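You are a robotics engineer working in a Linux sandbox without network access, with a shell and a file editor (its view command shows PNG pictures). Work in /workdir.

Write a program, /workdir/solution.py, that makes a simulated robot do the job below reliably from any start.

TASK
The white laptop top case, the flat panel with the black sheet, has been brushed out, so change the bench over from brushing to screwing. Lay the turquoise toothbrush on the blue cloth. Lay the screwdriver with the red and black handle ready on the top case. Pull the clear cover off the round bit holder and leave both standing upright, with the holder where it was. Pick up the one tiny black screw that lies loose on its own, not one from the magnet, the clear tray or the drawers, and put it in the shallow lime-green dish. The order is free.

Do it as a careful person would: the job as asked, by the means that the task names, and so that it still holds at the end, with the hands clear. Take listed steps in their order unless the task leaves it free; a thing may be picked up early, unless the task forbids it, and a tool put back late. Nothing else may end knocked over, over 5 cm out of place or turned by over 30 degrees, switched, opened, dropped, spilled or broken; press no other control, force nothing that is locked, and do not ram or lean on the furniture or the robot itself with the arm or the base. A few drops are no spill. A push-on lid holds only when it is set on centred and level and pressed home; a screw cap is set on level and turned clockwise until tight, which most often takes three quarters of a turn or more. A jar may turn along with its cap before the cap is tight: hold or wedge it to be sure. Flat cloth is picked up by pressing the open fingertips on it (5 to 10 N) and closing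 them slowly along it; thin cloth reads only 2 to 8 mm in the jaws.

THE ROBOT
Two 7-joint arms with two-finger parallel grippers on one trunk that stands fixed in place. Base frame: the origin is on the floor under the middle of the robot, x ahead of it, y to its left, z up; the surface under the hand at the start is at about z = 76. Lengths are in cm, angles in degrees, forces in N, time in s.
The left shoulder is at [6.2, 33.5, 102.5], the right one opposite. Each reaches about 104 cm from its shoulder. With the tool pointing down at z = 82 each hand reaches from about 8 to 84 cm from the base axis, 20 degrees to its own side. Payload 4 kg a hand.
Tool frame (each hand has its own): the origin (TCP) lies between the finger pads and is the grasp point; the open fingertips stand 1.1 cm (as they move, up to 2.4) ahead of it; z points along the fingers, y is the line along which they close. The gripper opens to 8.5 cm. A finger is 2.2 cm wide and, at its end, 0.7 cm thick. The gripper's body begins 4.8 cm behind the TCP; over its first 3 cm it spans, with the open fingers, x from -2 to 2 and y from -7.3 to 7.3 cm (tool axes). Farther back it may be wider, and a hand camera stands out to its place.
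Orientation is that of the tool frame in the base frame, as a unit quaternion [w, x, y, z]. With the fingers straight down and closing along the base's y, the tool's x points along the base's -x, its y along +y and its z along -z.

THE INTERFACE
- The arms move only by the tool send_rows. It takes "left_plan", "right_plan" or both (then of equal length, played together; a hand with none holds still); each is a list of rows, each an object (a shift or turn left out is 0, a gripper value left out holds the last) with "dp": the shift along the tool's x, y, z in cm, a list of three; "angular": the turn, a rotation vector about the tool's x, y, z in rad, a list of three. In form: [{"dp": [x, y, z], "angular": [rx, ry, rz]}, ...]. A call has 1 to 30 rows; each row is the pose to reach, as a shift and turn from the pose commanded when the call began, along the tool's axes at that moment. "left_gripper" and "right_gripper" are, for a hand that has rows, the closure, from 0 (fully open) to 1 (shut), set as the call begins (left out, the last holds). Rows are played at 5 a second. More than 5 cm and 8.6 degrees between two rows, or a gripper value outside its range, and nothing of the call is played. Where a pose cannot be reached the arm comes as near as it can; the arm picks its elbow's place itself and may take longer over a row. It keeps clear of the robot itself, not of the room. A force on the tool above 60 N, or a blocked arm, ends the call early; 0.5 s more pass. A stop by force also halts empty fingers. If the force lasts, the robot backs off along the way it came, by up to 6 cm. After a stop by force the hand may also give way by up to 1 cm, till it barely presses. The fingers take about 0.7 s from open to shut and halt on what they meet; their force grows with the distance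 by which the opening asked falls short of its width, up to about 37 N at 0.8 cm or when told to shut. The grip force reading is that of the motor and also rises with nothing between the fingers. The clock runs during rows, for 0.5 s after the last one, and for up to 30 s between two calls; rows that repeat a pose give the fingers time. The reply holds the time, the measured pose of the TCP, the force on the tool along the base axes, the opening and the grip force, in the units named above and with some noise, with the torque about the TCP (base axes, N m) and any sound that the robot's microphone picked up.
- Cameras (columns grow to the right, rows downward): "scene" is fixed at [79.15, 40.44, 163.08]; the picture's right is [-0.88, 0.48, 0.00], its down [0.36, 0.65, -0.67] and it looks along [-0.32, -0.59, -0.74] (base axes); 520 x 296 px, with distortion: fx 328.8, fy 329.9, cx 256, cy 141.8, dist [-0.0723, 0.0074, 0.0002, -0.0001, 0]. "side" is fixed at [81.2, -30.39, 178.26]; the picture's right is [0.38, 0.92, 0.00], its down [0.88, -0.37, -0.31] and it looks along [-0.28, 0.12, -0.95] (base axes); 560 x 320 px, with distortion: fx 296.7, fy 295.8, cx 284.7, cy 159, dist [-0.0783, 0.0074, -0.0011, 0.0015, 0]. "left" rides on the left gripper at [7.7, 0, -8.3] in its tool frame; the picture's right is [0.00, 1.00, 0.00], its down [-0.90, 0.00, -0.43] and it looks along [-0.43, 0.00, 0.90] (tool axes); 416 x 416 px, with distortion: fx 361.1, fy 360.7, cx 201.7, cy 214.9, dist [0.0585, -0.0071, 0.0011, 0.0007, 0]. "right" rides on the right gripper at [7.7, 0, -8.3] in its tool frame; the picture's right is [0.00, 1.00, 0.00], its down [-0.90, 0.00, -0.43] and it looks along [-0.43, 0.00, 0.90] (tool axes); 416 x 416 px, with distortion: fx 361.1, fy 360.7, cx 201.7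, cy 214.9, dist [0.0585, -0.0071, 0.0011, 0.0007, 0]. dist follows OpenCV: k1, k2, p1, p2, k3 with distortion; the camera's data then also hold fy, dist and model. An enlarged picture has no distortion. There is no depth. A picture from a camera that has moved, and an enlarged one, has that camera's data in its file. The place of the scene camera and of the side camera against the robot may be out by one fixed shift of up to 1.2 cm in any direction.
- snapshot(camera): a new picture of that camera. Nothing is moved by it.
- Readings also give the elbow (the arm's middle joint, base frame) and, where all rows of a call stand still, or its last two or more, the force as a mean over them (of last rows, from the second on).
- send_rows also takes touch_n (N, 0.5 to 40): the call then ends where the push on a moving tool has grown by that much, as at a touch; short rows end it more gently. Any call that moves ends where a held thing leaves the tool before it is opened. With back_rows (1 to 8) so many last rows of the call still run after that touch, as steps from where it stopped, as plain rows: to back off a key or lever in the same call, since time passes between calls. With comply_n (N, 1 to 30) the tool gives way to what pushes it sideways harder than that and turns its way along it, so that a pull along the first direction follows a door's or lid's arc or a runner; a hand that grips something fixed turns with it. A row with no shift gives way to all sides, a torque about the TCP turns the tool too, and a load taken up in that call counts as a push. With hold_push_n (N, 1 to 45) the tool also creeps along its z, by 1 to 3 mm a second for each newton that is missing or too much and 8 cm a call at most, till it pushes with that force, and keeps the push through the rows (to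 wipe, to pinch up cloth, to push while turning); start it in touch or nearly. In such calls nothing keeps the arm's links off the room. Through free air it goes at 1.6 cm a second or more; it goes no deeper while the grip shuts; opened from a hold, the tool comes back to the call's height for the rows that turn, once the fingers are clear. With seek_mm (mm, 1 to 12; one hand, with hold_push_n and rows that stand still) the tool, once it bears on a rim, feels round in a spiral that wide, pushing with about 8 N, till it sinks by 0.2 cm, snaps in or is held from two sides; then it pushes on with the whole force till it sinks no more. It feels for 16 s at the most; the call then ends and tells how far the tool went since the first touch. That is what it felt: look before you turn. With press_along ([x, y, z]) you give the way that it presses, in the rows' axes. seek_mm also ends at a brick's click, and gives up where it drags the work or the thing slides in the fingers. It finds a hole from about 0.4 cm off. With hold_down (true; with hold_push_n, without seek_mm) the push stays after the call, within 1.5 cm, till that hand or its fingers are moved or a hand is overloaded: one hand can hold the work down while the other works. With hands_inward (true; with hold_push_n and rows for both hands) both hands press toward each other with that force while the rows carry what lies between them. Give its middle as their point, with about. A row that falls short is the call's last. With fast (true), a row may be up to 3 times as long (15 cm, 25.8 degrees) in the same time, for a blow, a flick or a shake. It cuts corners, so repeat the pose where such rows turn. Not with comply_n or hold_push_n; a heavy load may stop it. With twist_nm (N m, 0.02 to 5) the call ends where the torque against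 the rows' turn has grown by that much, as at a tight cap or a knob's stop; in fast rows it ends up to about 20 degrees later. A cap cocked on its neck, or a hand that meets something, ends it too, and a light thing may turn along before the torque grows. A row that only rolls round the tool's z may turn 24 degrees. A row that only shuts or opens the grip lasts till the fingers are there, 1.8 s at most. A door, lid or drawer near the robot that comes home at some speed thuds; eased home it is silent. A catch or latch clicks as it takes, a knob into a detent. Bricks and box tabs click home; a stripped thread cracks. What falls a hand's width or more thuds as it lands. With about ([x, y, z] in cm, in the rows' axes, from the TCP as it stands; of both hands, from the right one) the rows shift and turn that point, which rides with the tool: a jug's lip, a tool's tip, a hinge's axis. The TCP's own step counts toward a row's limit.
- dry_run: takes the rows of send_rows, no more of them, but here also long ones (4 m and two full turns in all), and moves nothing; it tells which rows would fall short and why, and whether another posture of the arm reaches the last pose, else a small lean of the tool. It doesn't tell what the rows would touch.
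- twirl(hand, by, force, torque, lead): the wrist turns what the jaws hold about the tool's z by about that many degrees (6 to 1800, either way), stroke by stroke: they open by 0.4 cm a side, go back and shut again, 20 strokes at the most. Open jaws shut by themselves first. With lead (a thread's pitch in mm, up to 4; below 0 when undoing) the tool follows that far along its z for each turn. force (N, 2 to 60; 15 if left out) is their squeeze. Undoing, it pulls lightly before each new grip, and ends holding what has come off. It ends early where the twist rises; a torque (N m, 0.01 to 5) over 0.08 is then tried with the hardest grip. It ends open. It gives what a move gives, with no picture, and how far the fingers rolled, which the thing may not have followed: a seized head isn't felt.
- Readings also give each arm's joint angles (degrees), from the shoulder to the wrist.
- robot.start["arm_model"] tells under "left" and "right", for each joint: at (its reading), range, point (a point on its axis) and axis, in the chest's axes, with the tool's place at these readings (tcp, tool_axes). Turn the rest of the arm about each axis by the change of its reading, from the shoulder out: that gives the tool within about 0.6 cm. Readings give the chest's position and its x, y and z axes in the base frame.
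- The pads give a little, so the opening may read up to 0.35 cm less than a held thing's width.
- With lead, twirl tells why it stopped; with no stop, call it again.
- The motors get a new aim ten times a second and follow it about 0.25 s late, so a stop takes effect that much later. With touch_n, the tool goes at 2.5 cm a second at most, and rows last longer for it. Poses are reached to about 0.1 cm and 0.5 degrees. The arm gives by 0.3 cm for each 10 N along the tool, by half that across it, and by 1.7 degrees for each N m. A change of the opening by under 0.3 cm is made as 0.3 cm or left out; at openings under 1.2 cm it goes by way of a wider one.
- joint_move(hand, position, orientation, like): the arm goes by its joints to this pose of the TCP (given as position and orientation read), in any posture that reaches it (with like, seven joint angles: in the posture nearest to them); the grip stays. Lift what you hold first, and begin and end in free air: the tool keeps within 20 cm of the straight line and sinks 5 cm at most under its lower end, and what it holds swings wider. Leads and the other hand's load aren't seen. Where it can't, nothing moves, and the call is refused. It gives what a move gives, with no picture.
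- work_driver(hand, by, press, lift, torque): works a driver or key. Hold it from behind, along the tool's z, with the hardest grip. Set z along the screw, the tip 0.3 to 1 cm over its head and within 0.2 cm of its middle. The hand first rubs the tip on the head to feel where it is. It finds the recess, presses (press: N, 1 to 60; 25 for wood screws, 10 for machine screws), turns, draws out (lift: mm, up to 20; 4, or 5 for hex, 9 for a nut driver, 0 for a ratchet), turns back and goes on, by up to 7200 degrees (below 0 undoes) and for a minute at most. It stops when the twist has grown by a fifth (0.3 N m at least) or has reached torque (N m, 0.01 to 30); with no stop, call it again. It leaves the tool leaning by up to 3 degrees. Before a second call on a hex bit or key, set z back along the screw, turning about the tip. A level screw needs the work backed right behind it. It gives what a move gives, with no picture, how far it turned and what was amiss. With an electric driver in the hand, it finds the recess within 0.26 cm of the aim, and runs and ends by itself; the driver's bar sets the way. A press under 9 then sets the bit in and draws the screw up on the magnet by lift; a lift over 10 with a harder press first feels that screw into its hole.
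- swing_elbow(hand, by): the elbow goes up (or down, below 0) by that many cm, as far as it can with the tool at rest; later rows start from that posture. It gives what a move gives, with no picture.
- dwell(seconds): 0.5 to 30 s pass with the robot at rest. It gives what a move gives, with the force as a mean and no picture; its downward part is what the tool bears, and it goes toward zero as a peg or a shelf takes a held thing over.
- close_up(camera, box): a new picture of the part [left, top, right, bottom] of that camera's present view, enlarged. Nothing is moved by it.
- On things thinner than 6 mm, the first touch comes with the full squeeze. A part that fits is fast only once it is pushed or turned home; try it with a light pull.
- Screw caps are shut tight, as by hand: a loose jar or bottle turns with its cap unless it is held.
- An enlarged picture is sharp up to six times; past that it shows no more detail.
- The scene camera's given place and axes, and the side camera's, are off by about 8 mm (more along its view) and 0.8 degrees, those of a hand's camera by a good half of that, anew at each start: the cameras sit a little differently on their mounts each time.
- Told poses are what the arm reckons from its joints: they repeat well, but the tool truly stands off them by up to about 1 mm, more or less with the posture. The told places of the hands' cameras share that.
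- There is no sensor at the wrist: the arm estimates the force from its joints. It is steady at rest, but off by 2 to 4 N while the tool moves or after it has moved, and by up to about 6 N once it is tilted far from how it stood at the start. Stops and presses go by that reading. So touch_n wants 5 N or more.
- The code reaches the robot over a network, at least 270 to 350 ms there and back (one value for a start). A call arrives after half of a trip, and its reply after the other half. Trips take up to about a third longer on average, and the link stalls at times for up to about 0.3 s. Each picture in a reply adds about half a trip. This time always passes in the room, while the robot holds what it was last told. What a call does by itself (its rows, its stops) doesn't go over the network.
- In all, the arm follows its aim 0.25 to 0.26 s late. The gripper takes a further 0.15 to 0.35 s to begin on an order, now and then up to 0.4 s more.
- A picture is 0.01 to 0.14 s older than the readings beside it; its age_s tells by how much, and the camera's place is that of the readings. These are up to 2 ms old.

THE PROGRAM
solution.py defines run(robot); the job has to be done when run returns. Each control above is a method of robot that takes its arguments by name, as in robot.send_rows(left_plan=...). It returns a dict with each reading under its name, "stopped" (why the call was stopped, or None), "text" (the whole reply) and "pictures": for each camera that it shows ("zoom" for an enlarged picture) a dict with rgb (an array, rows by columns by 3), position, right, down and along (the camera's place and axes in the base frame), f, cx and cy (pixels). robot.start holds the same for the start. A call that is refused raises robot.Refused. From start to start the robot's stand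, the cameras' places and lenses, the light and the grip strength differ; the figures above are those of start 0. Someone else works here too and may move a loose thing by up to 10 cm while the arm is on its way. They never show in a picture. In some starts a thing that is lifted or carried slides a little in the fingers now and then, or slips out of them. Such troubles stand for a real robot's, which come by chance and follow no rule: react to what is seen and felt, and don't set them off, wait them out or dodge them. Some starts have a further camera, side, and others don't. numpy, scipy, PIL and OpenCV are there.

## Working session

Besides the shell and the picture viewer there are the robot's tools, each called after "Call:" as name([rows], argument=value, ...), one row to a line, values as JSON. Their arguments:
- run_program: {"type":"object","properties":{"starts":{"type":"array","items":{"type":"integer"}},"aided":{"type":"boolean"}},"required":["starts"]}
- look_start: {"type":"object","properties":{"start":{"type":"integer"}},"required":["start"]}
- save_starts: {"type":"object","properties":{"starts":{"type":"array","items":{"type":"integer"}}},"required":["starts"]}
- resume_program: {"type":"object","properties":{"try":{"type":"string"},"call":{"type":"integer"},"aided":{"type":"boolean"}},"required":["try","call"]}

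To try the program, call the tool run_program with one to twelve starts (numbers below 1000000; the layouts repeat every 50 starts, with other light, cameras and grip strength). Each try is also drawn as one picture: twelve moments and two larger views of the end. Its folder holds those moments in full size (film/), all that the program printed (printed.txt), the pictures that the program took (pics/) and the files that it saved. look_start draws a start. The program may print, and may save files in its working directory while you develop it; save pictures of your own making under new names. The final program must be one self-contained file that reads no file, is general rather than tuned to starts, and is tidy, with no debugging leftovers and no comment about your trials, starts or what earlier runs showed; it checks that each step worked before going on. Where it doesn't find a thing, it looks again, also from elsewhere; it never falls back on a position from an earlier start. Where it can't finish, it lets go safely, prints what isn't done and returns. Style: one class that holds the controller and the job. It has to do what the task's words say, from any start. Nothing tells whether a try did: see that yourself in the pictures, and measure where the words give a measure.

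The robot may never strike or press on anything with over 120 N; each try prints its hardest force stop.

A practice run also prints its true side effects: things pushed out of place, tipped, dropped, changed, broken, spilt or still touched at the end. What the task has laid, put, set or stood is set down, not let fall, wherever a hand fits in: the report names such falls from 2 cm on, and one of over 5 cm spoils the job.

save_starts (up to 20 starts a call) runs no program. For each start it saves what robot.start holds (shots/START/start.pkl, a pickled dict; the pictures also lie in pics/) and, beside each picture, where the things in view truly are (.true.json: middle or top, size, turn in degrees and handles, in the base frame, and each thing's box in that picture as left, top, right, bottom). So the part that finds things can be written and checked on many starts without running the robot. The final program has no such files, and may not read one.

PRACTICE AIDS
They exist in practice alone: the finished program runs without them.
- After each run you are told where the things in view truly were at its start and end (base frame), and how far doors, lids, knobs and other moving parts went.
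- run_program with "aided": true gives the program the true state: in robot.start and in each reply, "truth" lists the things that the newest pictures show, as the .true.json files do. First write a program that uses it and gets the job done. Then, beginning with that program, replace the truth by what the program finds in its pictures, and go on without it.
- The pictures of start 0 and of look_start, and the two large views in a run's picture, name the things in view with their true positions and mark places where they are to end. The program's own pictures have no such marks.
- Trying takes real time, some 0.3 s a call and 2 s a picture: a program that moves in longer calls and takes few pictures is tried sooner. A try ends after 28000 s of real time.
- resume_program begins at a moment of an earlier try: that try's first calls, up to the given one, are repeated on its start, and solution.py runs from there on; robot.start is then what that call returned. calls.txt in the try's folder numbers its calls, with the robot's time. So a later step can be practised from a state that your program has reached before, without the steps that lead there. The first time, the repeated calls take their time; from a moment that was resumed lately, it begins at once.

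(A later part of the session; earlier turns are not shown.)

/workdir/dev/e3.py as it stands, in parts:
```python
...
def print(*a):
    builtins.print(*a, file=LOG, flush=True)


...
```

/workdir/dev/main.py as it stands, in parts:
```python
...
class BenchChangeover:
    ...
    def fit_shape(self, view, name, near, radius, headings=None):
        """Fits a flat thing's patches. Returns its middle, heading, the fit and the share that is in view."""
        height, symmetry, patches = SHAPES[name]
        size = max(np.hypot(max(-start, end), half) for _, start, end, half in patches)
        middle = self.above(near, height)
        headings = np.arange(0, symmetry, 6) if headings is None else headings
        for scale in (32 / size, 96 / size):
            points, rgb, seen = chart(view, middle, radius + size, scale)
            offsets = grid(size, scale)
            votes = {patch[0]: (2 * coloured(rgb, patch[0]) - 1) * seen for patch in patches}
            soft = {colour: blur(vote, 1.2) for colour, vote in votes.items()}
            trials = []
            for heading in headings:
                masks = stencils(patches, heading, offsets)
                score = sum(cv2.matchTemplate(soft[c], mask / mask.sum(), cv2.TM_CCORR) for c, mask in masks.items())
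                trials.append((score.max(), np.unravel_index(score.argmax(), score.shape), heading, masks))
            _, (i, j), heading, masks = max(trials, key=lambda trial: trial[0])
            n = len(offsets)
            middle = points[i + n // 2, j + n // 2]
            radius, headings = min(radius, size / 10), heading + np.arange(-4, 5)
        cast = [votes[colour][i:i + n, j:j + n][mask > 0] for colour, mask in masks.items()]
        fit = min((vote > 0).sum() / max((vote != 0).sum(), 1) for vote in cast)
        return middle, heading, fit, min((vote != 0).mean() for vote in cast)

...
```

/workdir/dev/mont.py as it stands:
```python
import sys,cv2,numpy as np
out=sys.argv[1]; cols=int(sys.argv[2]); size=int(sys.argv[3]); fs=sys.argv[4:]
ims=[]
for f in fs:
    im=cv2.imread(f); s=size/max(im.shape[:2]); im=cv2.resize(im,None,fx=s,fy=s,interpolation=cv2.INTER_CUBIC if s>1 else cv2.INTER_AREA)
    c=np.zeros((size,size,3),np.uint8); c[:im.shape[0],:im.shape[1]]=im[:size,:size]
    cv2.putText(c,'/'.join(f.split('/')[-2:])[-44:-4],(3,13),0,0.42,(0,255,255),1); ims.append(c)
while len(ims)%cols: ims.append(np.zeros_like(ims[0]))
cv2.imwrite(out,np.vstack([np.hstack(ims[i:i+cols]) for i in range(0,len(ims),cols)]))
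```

```bash
cd /workdir; head -c 600 runs/021_start233/pics/*_zoom.json | head -30; tail -32 runs/021_start234/calls.txt | cut -c1-150; ls runs/021_start234 runs/021_start234/film
```

```text
==> runs/021_start233/pics/031_zoom.json <==
{"position": [67.24, -2.01, 118.01], "right": [0.4544, -0.8909, 0.0004], "down": [-0.8907, -0.4544, 0.0087], "along": [-0.0075, -0.0044, -1.0], "f": 761.0, "cx": 215.7, "cy": 222.5, "age_s": 0.048}
==> runs/021_start233/pics/065_zoom.json <==
{"position": [83.15, -7.08, 117.89], "right": [0.3178, -0.9481, 0.0018], "down": [-0.9451, -0.317, -0.0795], "along": [0.076, 0.0236, -0.9968], "f": 765.5, "cx": 218.9, "cy": 267.6, "age_s": 0.038}
==> runs/021_start233/pics/074_zoom.json <==
{"position": [76.15, -19.57, 117.8], "right": [0.1911, -0.9815, 0.0015], "down": [-0.9815, -0.191, 0.0068], "along": [-0.0064, -0.0027, -1.0], "f": 753.6, "cx": 218.7, "cy": 224.4, "age_s": 0.033}
==> runs/021_start233/pics/099_zoom.json <==
{"position": [74.33, -20.56, 117.95], "right": [0.1882, -0.9821, 0.0028], "down": [-0.9821, -0.1882, 0.0087], "along": [-0.008, -0.0045, -1.0], "f": 758.2, "cx": 227.1, "cy": 253.6, "age_s": 0.025}
==> runs/021_start233/pics/131_zoom.json <==
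{"position": [55.69, 12.08, 117.84], "right": [0.6743, -0.7384, 0.0027], "down": [-0.7384, -0.6742, 0.0108], "along": [-0.0062, -0.0093, -1.0], "f": 757.6, "cx": 218.8, "cy": 264.9, "age_s": 0.035}
==> runs/021_start233/pics/139_zoom.json <==
{"position": [73.24, -33.05, 118.0], "right": [0.0091, -1.0, 0.0026], "down": [-0.9999, -0.0091, 0.0087], "along": [-0.0086, -0.0027, -1.0], "f": 860.1, "cx": 215.5, "cy": 225.5, "age_s": 0.05}
==> runs/021_start233/pics/140_zoom.json <==
{"position": [73.24, -33.05, 118.01], "right": [0.0091, -1.0, 0.0026], "down": [-0.9999, -0.0091, 0.0086], "along": [-0.0085, -0.0027, -1.0], "f": 2175.1, "cx": 227.1, "cy": 252.5, "age_s": 0.053}
==> runs/021_start233/pics/145_zoom.json <==
{"position": [80.45, -33.22, 91.12], "right": [0.0023, -1.0, 0.0026], "down": [-0.9049, -0.001, 0.4255], "along": [-0.4255, -0.0033, -0.9049], "f": 1089.4, "cx": 240.1, "cy": 210.7, "age_s": 0.039}
==> runs/021_start233/pics/169_zoom.json <==
{"position": [55.03, -21.88, 117.89], "right": [0.7408, -0.6718, 0.0036], "down": [-0.6718, -0.7407, 0.0101], "along": [-0.0041, -0.0098, -1.0], "f": 855.7, "cx": 215.4, "cy": 229.0, "age_s": 0.024}
==> runs/021_start233/pics/170_zoom.json <==
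{"position": [55.03, -21.88, 117.89], "right": [0.7408, -0.6718, 0.0036], "down": [-0.6718, -0.7407, 0.0101], "along": [-0.0041, -0.0098, -1.0], "f": 2144.6, "cx": 221.0, "cy": 243.1, "age_s": 0.05}
==> runs/021_start233/pics/175_zoom.json <==
{"position": [50.29, -39.46, 117.92], "right": [0.8828, -0.4697, -0.0045], "down": [-0.4696, -0.8829, 0.0079], "along": [-0.0077, -0.0048, -1.0], "f": 1252.9, "cx": 196.5, "cy": 245.7, "age_s": 0.04}
==> runs/021_start233/pics/178_zoom.json <==
{"position": [50.29, -39.46, 117.92], "right": [0.8828, -0.4697, -0.0046], "down": [-0.4696, -0.8829, 0.0079], "along": [-0.0077, -0.0048, -1.0], "f": 1156.6, "cx": 181.6, "cy": 233.2, "age_s": 0.043}
==> runs/021_start233/pics/182_zoom.json <==
{"position": [46.07, -51.22, 104.58], "right": [0.9143, -0.4049, 0.0057], "down": [-0.3199, -0.7308, -0.603], "along": [0.2484, 0.5495, -0.7977], "f": 807.2, "cx": 223.9, "cy": 131.7, "age_s": 0.032}
==> runs/021_start233/pics/225_zoom.json <==
{"position": [51.12, -39.89, 117.96], "right": [0.8777, -0.4793, -0.0029], "down": [-0.4793, -0.8776, 0.0143], "along": [-0.0094, -0.0111, -0.9999], "f": 1253.7, "cx": 227.7, "cy": 247.5, "age_s": 0.04}
==> runs/021_start233/pics/228_zoom.json <==
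{"position": [51.12, -39.89, 117.96], "right": [0.8777, -0.4793, -0.0029], "down": [-0.4792, -0.8776, 0.0143], "along": [-0.0095, -0.0111, -0.9999], "f": 1155.9, "cx": 219.8, "cy": 239.6, "age_s": 0.04}
180 358.4 s snapshot
181 361.0 s send_rows
182 362.4 s dwell
183 362.8 s snapshot
184 363.9 s close_up
185 368.1 s send_rows
186 369.5 s dwell
187 369.9 s snapshot
188 371.3 s send_rows
189 372.7 s dwell
190 373.1 s snapshot
191 373.8 s close_up
192 377.6 s send_rows
193 378.9 s dwell
194 379.4 s snapshot
195 380.9 s send_rows
196 382.3 s dwell
197 382.7 s snapshot
198 383.2 s close_up
199 384.6 s close_up
200 386.9 s send_rows
201 388.2 s dwell
202 388.6 s snapshot
203 389.2 s close_up
204 391.0 s dwell
205 391.4 s snapshot
206 391.9 s close_up
207 393.3 s send_rows
208 394.7 s dwell
209 395.1 s snapshot
210 395.8 s close_up
211 396.5 s close_up
runs/021_start234:
calls.txt
film
film.png
pics
printed.txt
solution.py

runs/021_start234/film:
00_0s.png
01_27s.png
02_50s.png
03_74s.png
04_96s.png
05_115s.png
06_149s.png
07_178s.png
08_227s.png
09_269s.png
10_339s.png
11_397s.png
```

```bash
cd /workdir; ls runs/021_start233/pics | tail -4; tail -3 runs/021_start233/calls.txt; cat > /tmp/fin.py <<'E'
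import sys,glob,json,cv2,numpy as np
ims=[]
for d in sorted(glob.glob('/workdir/runs/'+sys.argv[1]+'_*')):
    z=sorted(glob.glob(d+'/pics/*_zoom.png'))
    row=[cv2.resize(cv2.imread(z[k]),(160,160),interpolation=cv2.INTER_AREA) for k in (-8,-7,-6,-3,-1)]
    cv2.putText(row[0],d.split('start')[1],(4,16),0,0.6,(0,0,255),2)
    ims.append(np.hstack(row))
if len(ims)%2: ims.append(ims[0]*0)
cv2.imwrite('/tmp/a.png',np.vstack([np.hstack(ims[i:i+2]) for i in range(0,len(ims),2)]))
E
python3 /tmp/fin.py 021
```

```text
268_zoom.json
268_zoom.png
269_zoom.json
269_zoom.png
230 412.1 s snapshot
231 412.7 s close_up
232 413.4 s close_up
```

View /tmp/a.png

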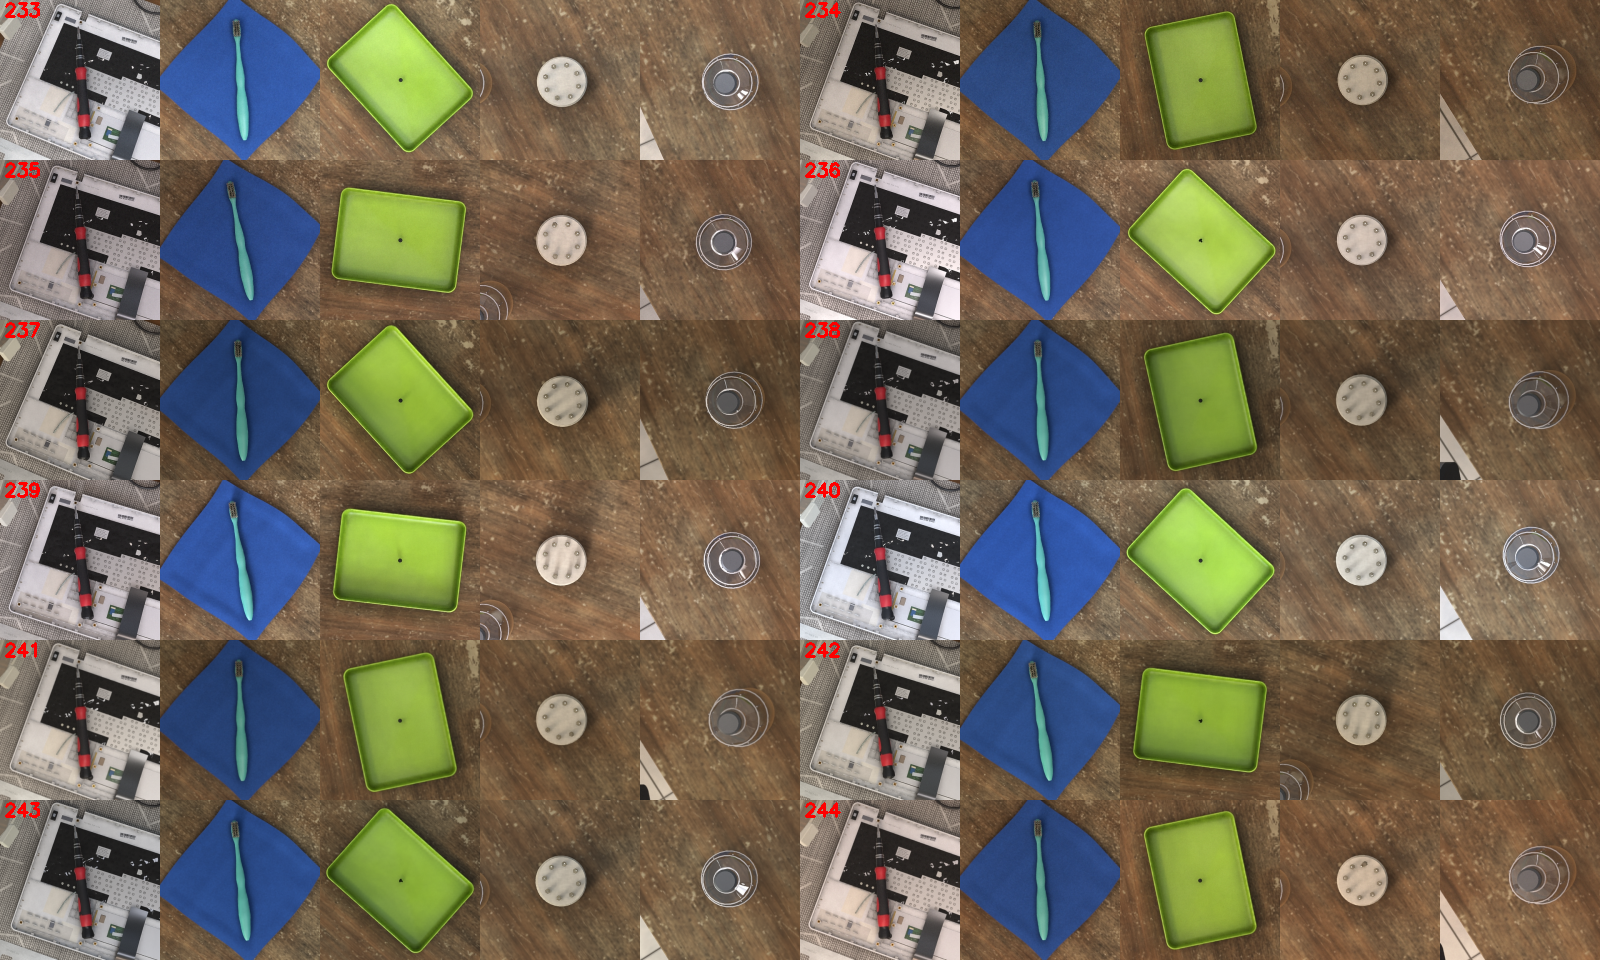

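```bash
cd /workdir; ls runs/021_start233/pics | grep png | awk -F_ '$1>=72 && $1<=112' | tr '\n' ' '; sed -n 58,92p runs/021_start233/calls.txt | tr '\n' ';'; python3 dev/mont.py /tmp/a.png 4 330 $(ls runs/021_start233/pics/*.png | awk -F/ '{split($NF,a,"_"); if (a[1]+0>=73 && a[1]+0<=108) print}' | head -8)
```

```text
073_right.png 074_zoom.png 079_right.png 095_right.png 098_right.png 099_zoom.png 104_right.png 58 116.9 s close_up;59 119.4 s send_rows;60 121.6 s send_rows;61 123.0 s dwell;62 123.3 s snapshot;63 124.8 s send_rows;64 126.2 s send_rows;65 131.3 s send_rows;66 132.4 s send_rows;67 134.4 s send_rows;68 136.0 s send_rows;69 136.8 s send_rows;70 138.5 s send_rows;71 140.3 s send_rows;72 143.0 s send_rows;73 146.1 s send_rows;74 147.4 s dwell;75 147.7 s snapshot;76 151.0 s send_rows;77 152.4 s dwell;78 152.7 s snapshot;79 153.3 s close_up;80 155.8 s send_rows;81 158.1 s send_rows;82 159.4 s dwell;83 159.8 s snapshot;84 161.3 s send_rows;85 162.7 s send_rows;86 167.8 s send_rows;87 168.8 s send_rows;88 170.9 s send_rows;89 172.5 s send_rows;90 177.4 s send_rows;91 178.7 s dwell;92 179.1 s snapshot;
```

View /tmp/a.png

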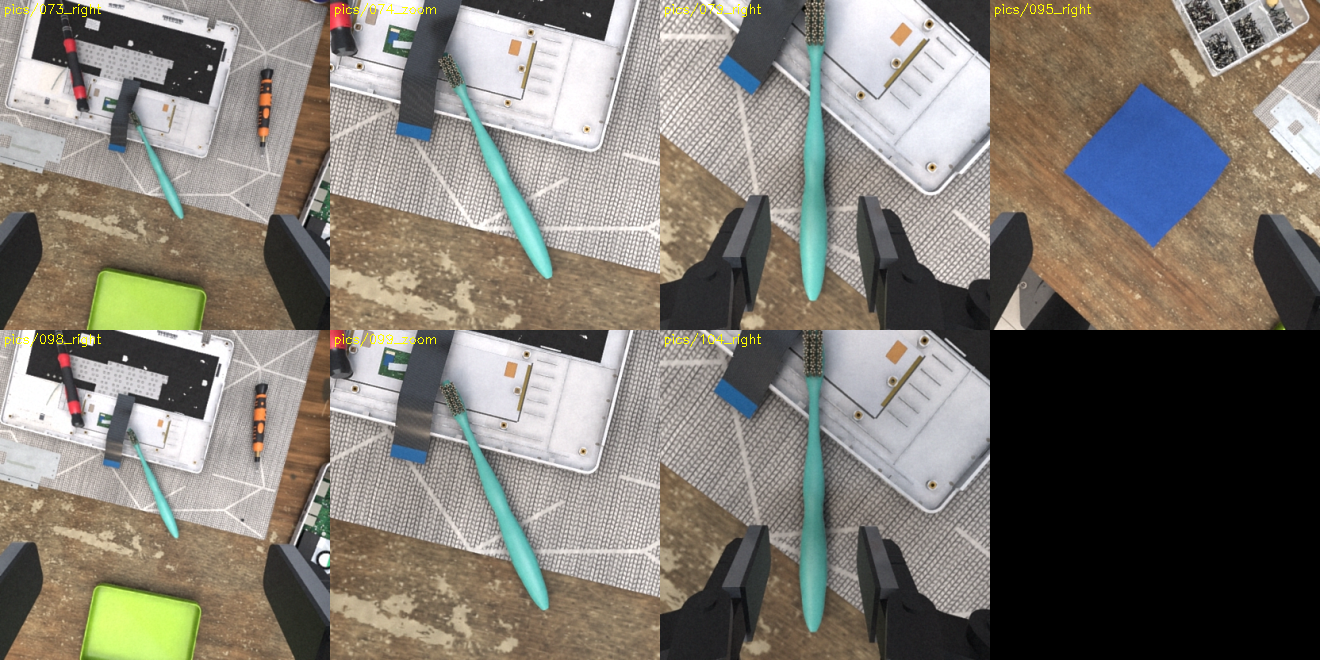

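View /workdir/runs/021_start233/film.png

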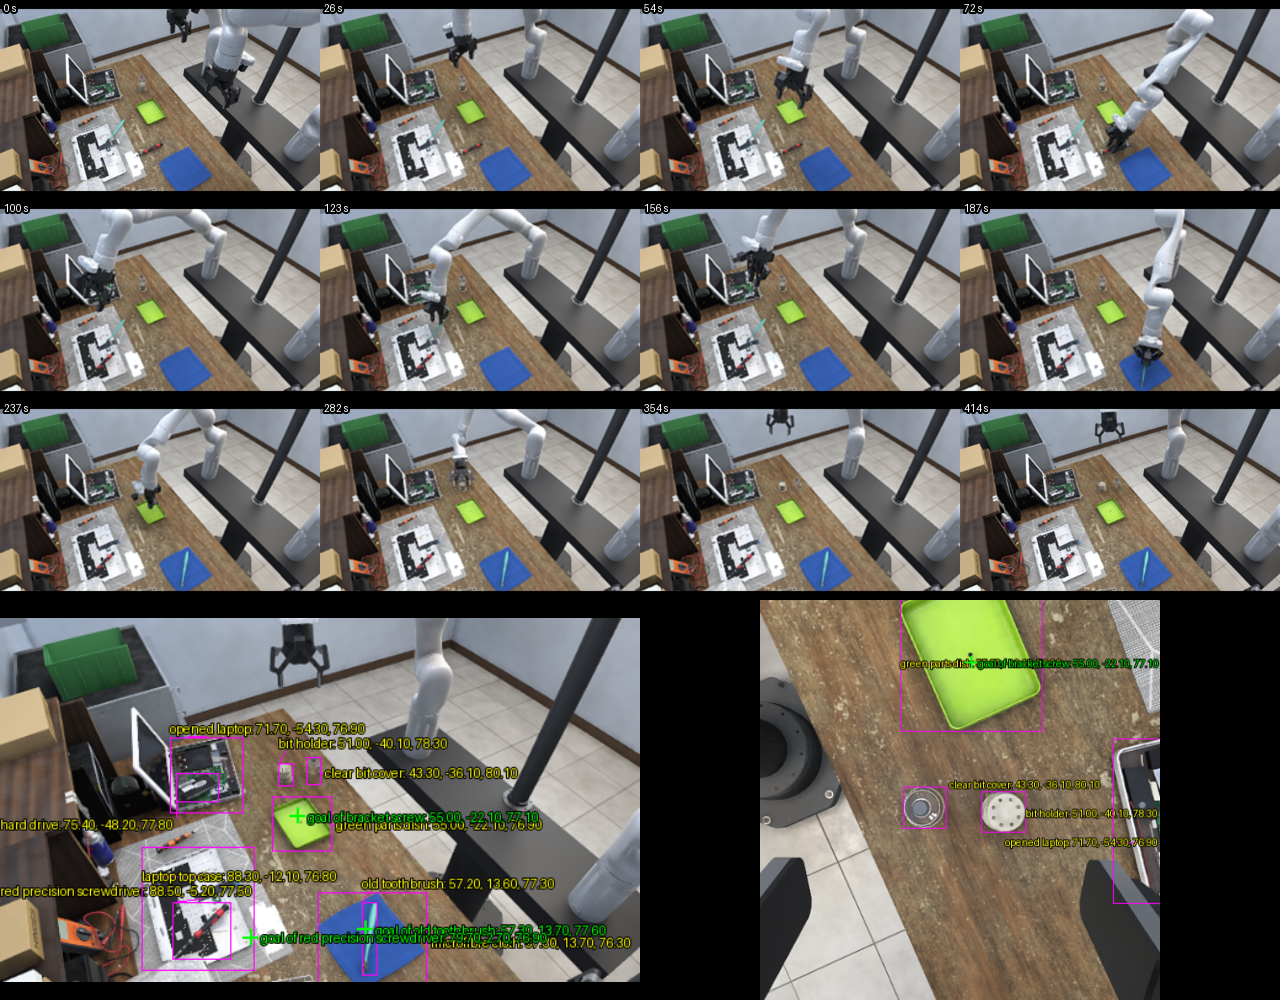

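```bash
cd /workdir; sed -i 's/            trials = \[\]/            matches = []/; s/                trials.append(/                matches.append(/; s/max(trials, key=lambda trial: trial\[0\])/max(matches, key=lambda match: match[0])/' dev/main.py; diff solution.py dev/main.py; cp dev/main.py solution.py; python3 - <<'E'
import ast,re
s=open('/workdir/solution.py').read(); t=ast.parse(s)
names=[n.name for n in ast.walk(t) if isinstance(n,ast.FunctionDef)]+[x.id for n in t.body if isinstance(n,ast.Assign) for x in ast.walk(n.targets[0]) if isinstance(x,ast.Name)]
print('unused:',[n for n in names if len(re.findall(r'\b'+n+r'\b',s))<2], 'longest line', max(map(len,s.splitlines())))
E
```

```text
428c428
<             trials = []
---
>             matches = []
432,433c432,433
<                 trials.append((score.max(), np.unravel_index(score.argmax(), score.shape), heading, masks))
<             _, (i, j), heading, masks = max(trials, key=lambda trial: trial[0])
---
>                 matches.append((score.max(), np.unravel_index(score.argmax(), score.shape), heading, masks))
>             _, (i, j), heading, masks = max(matches, key=lambda match: match[0])
unused: ['__init__'] longest line 118
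```

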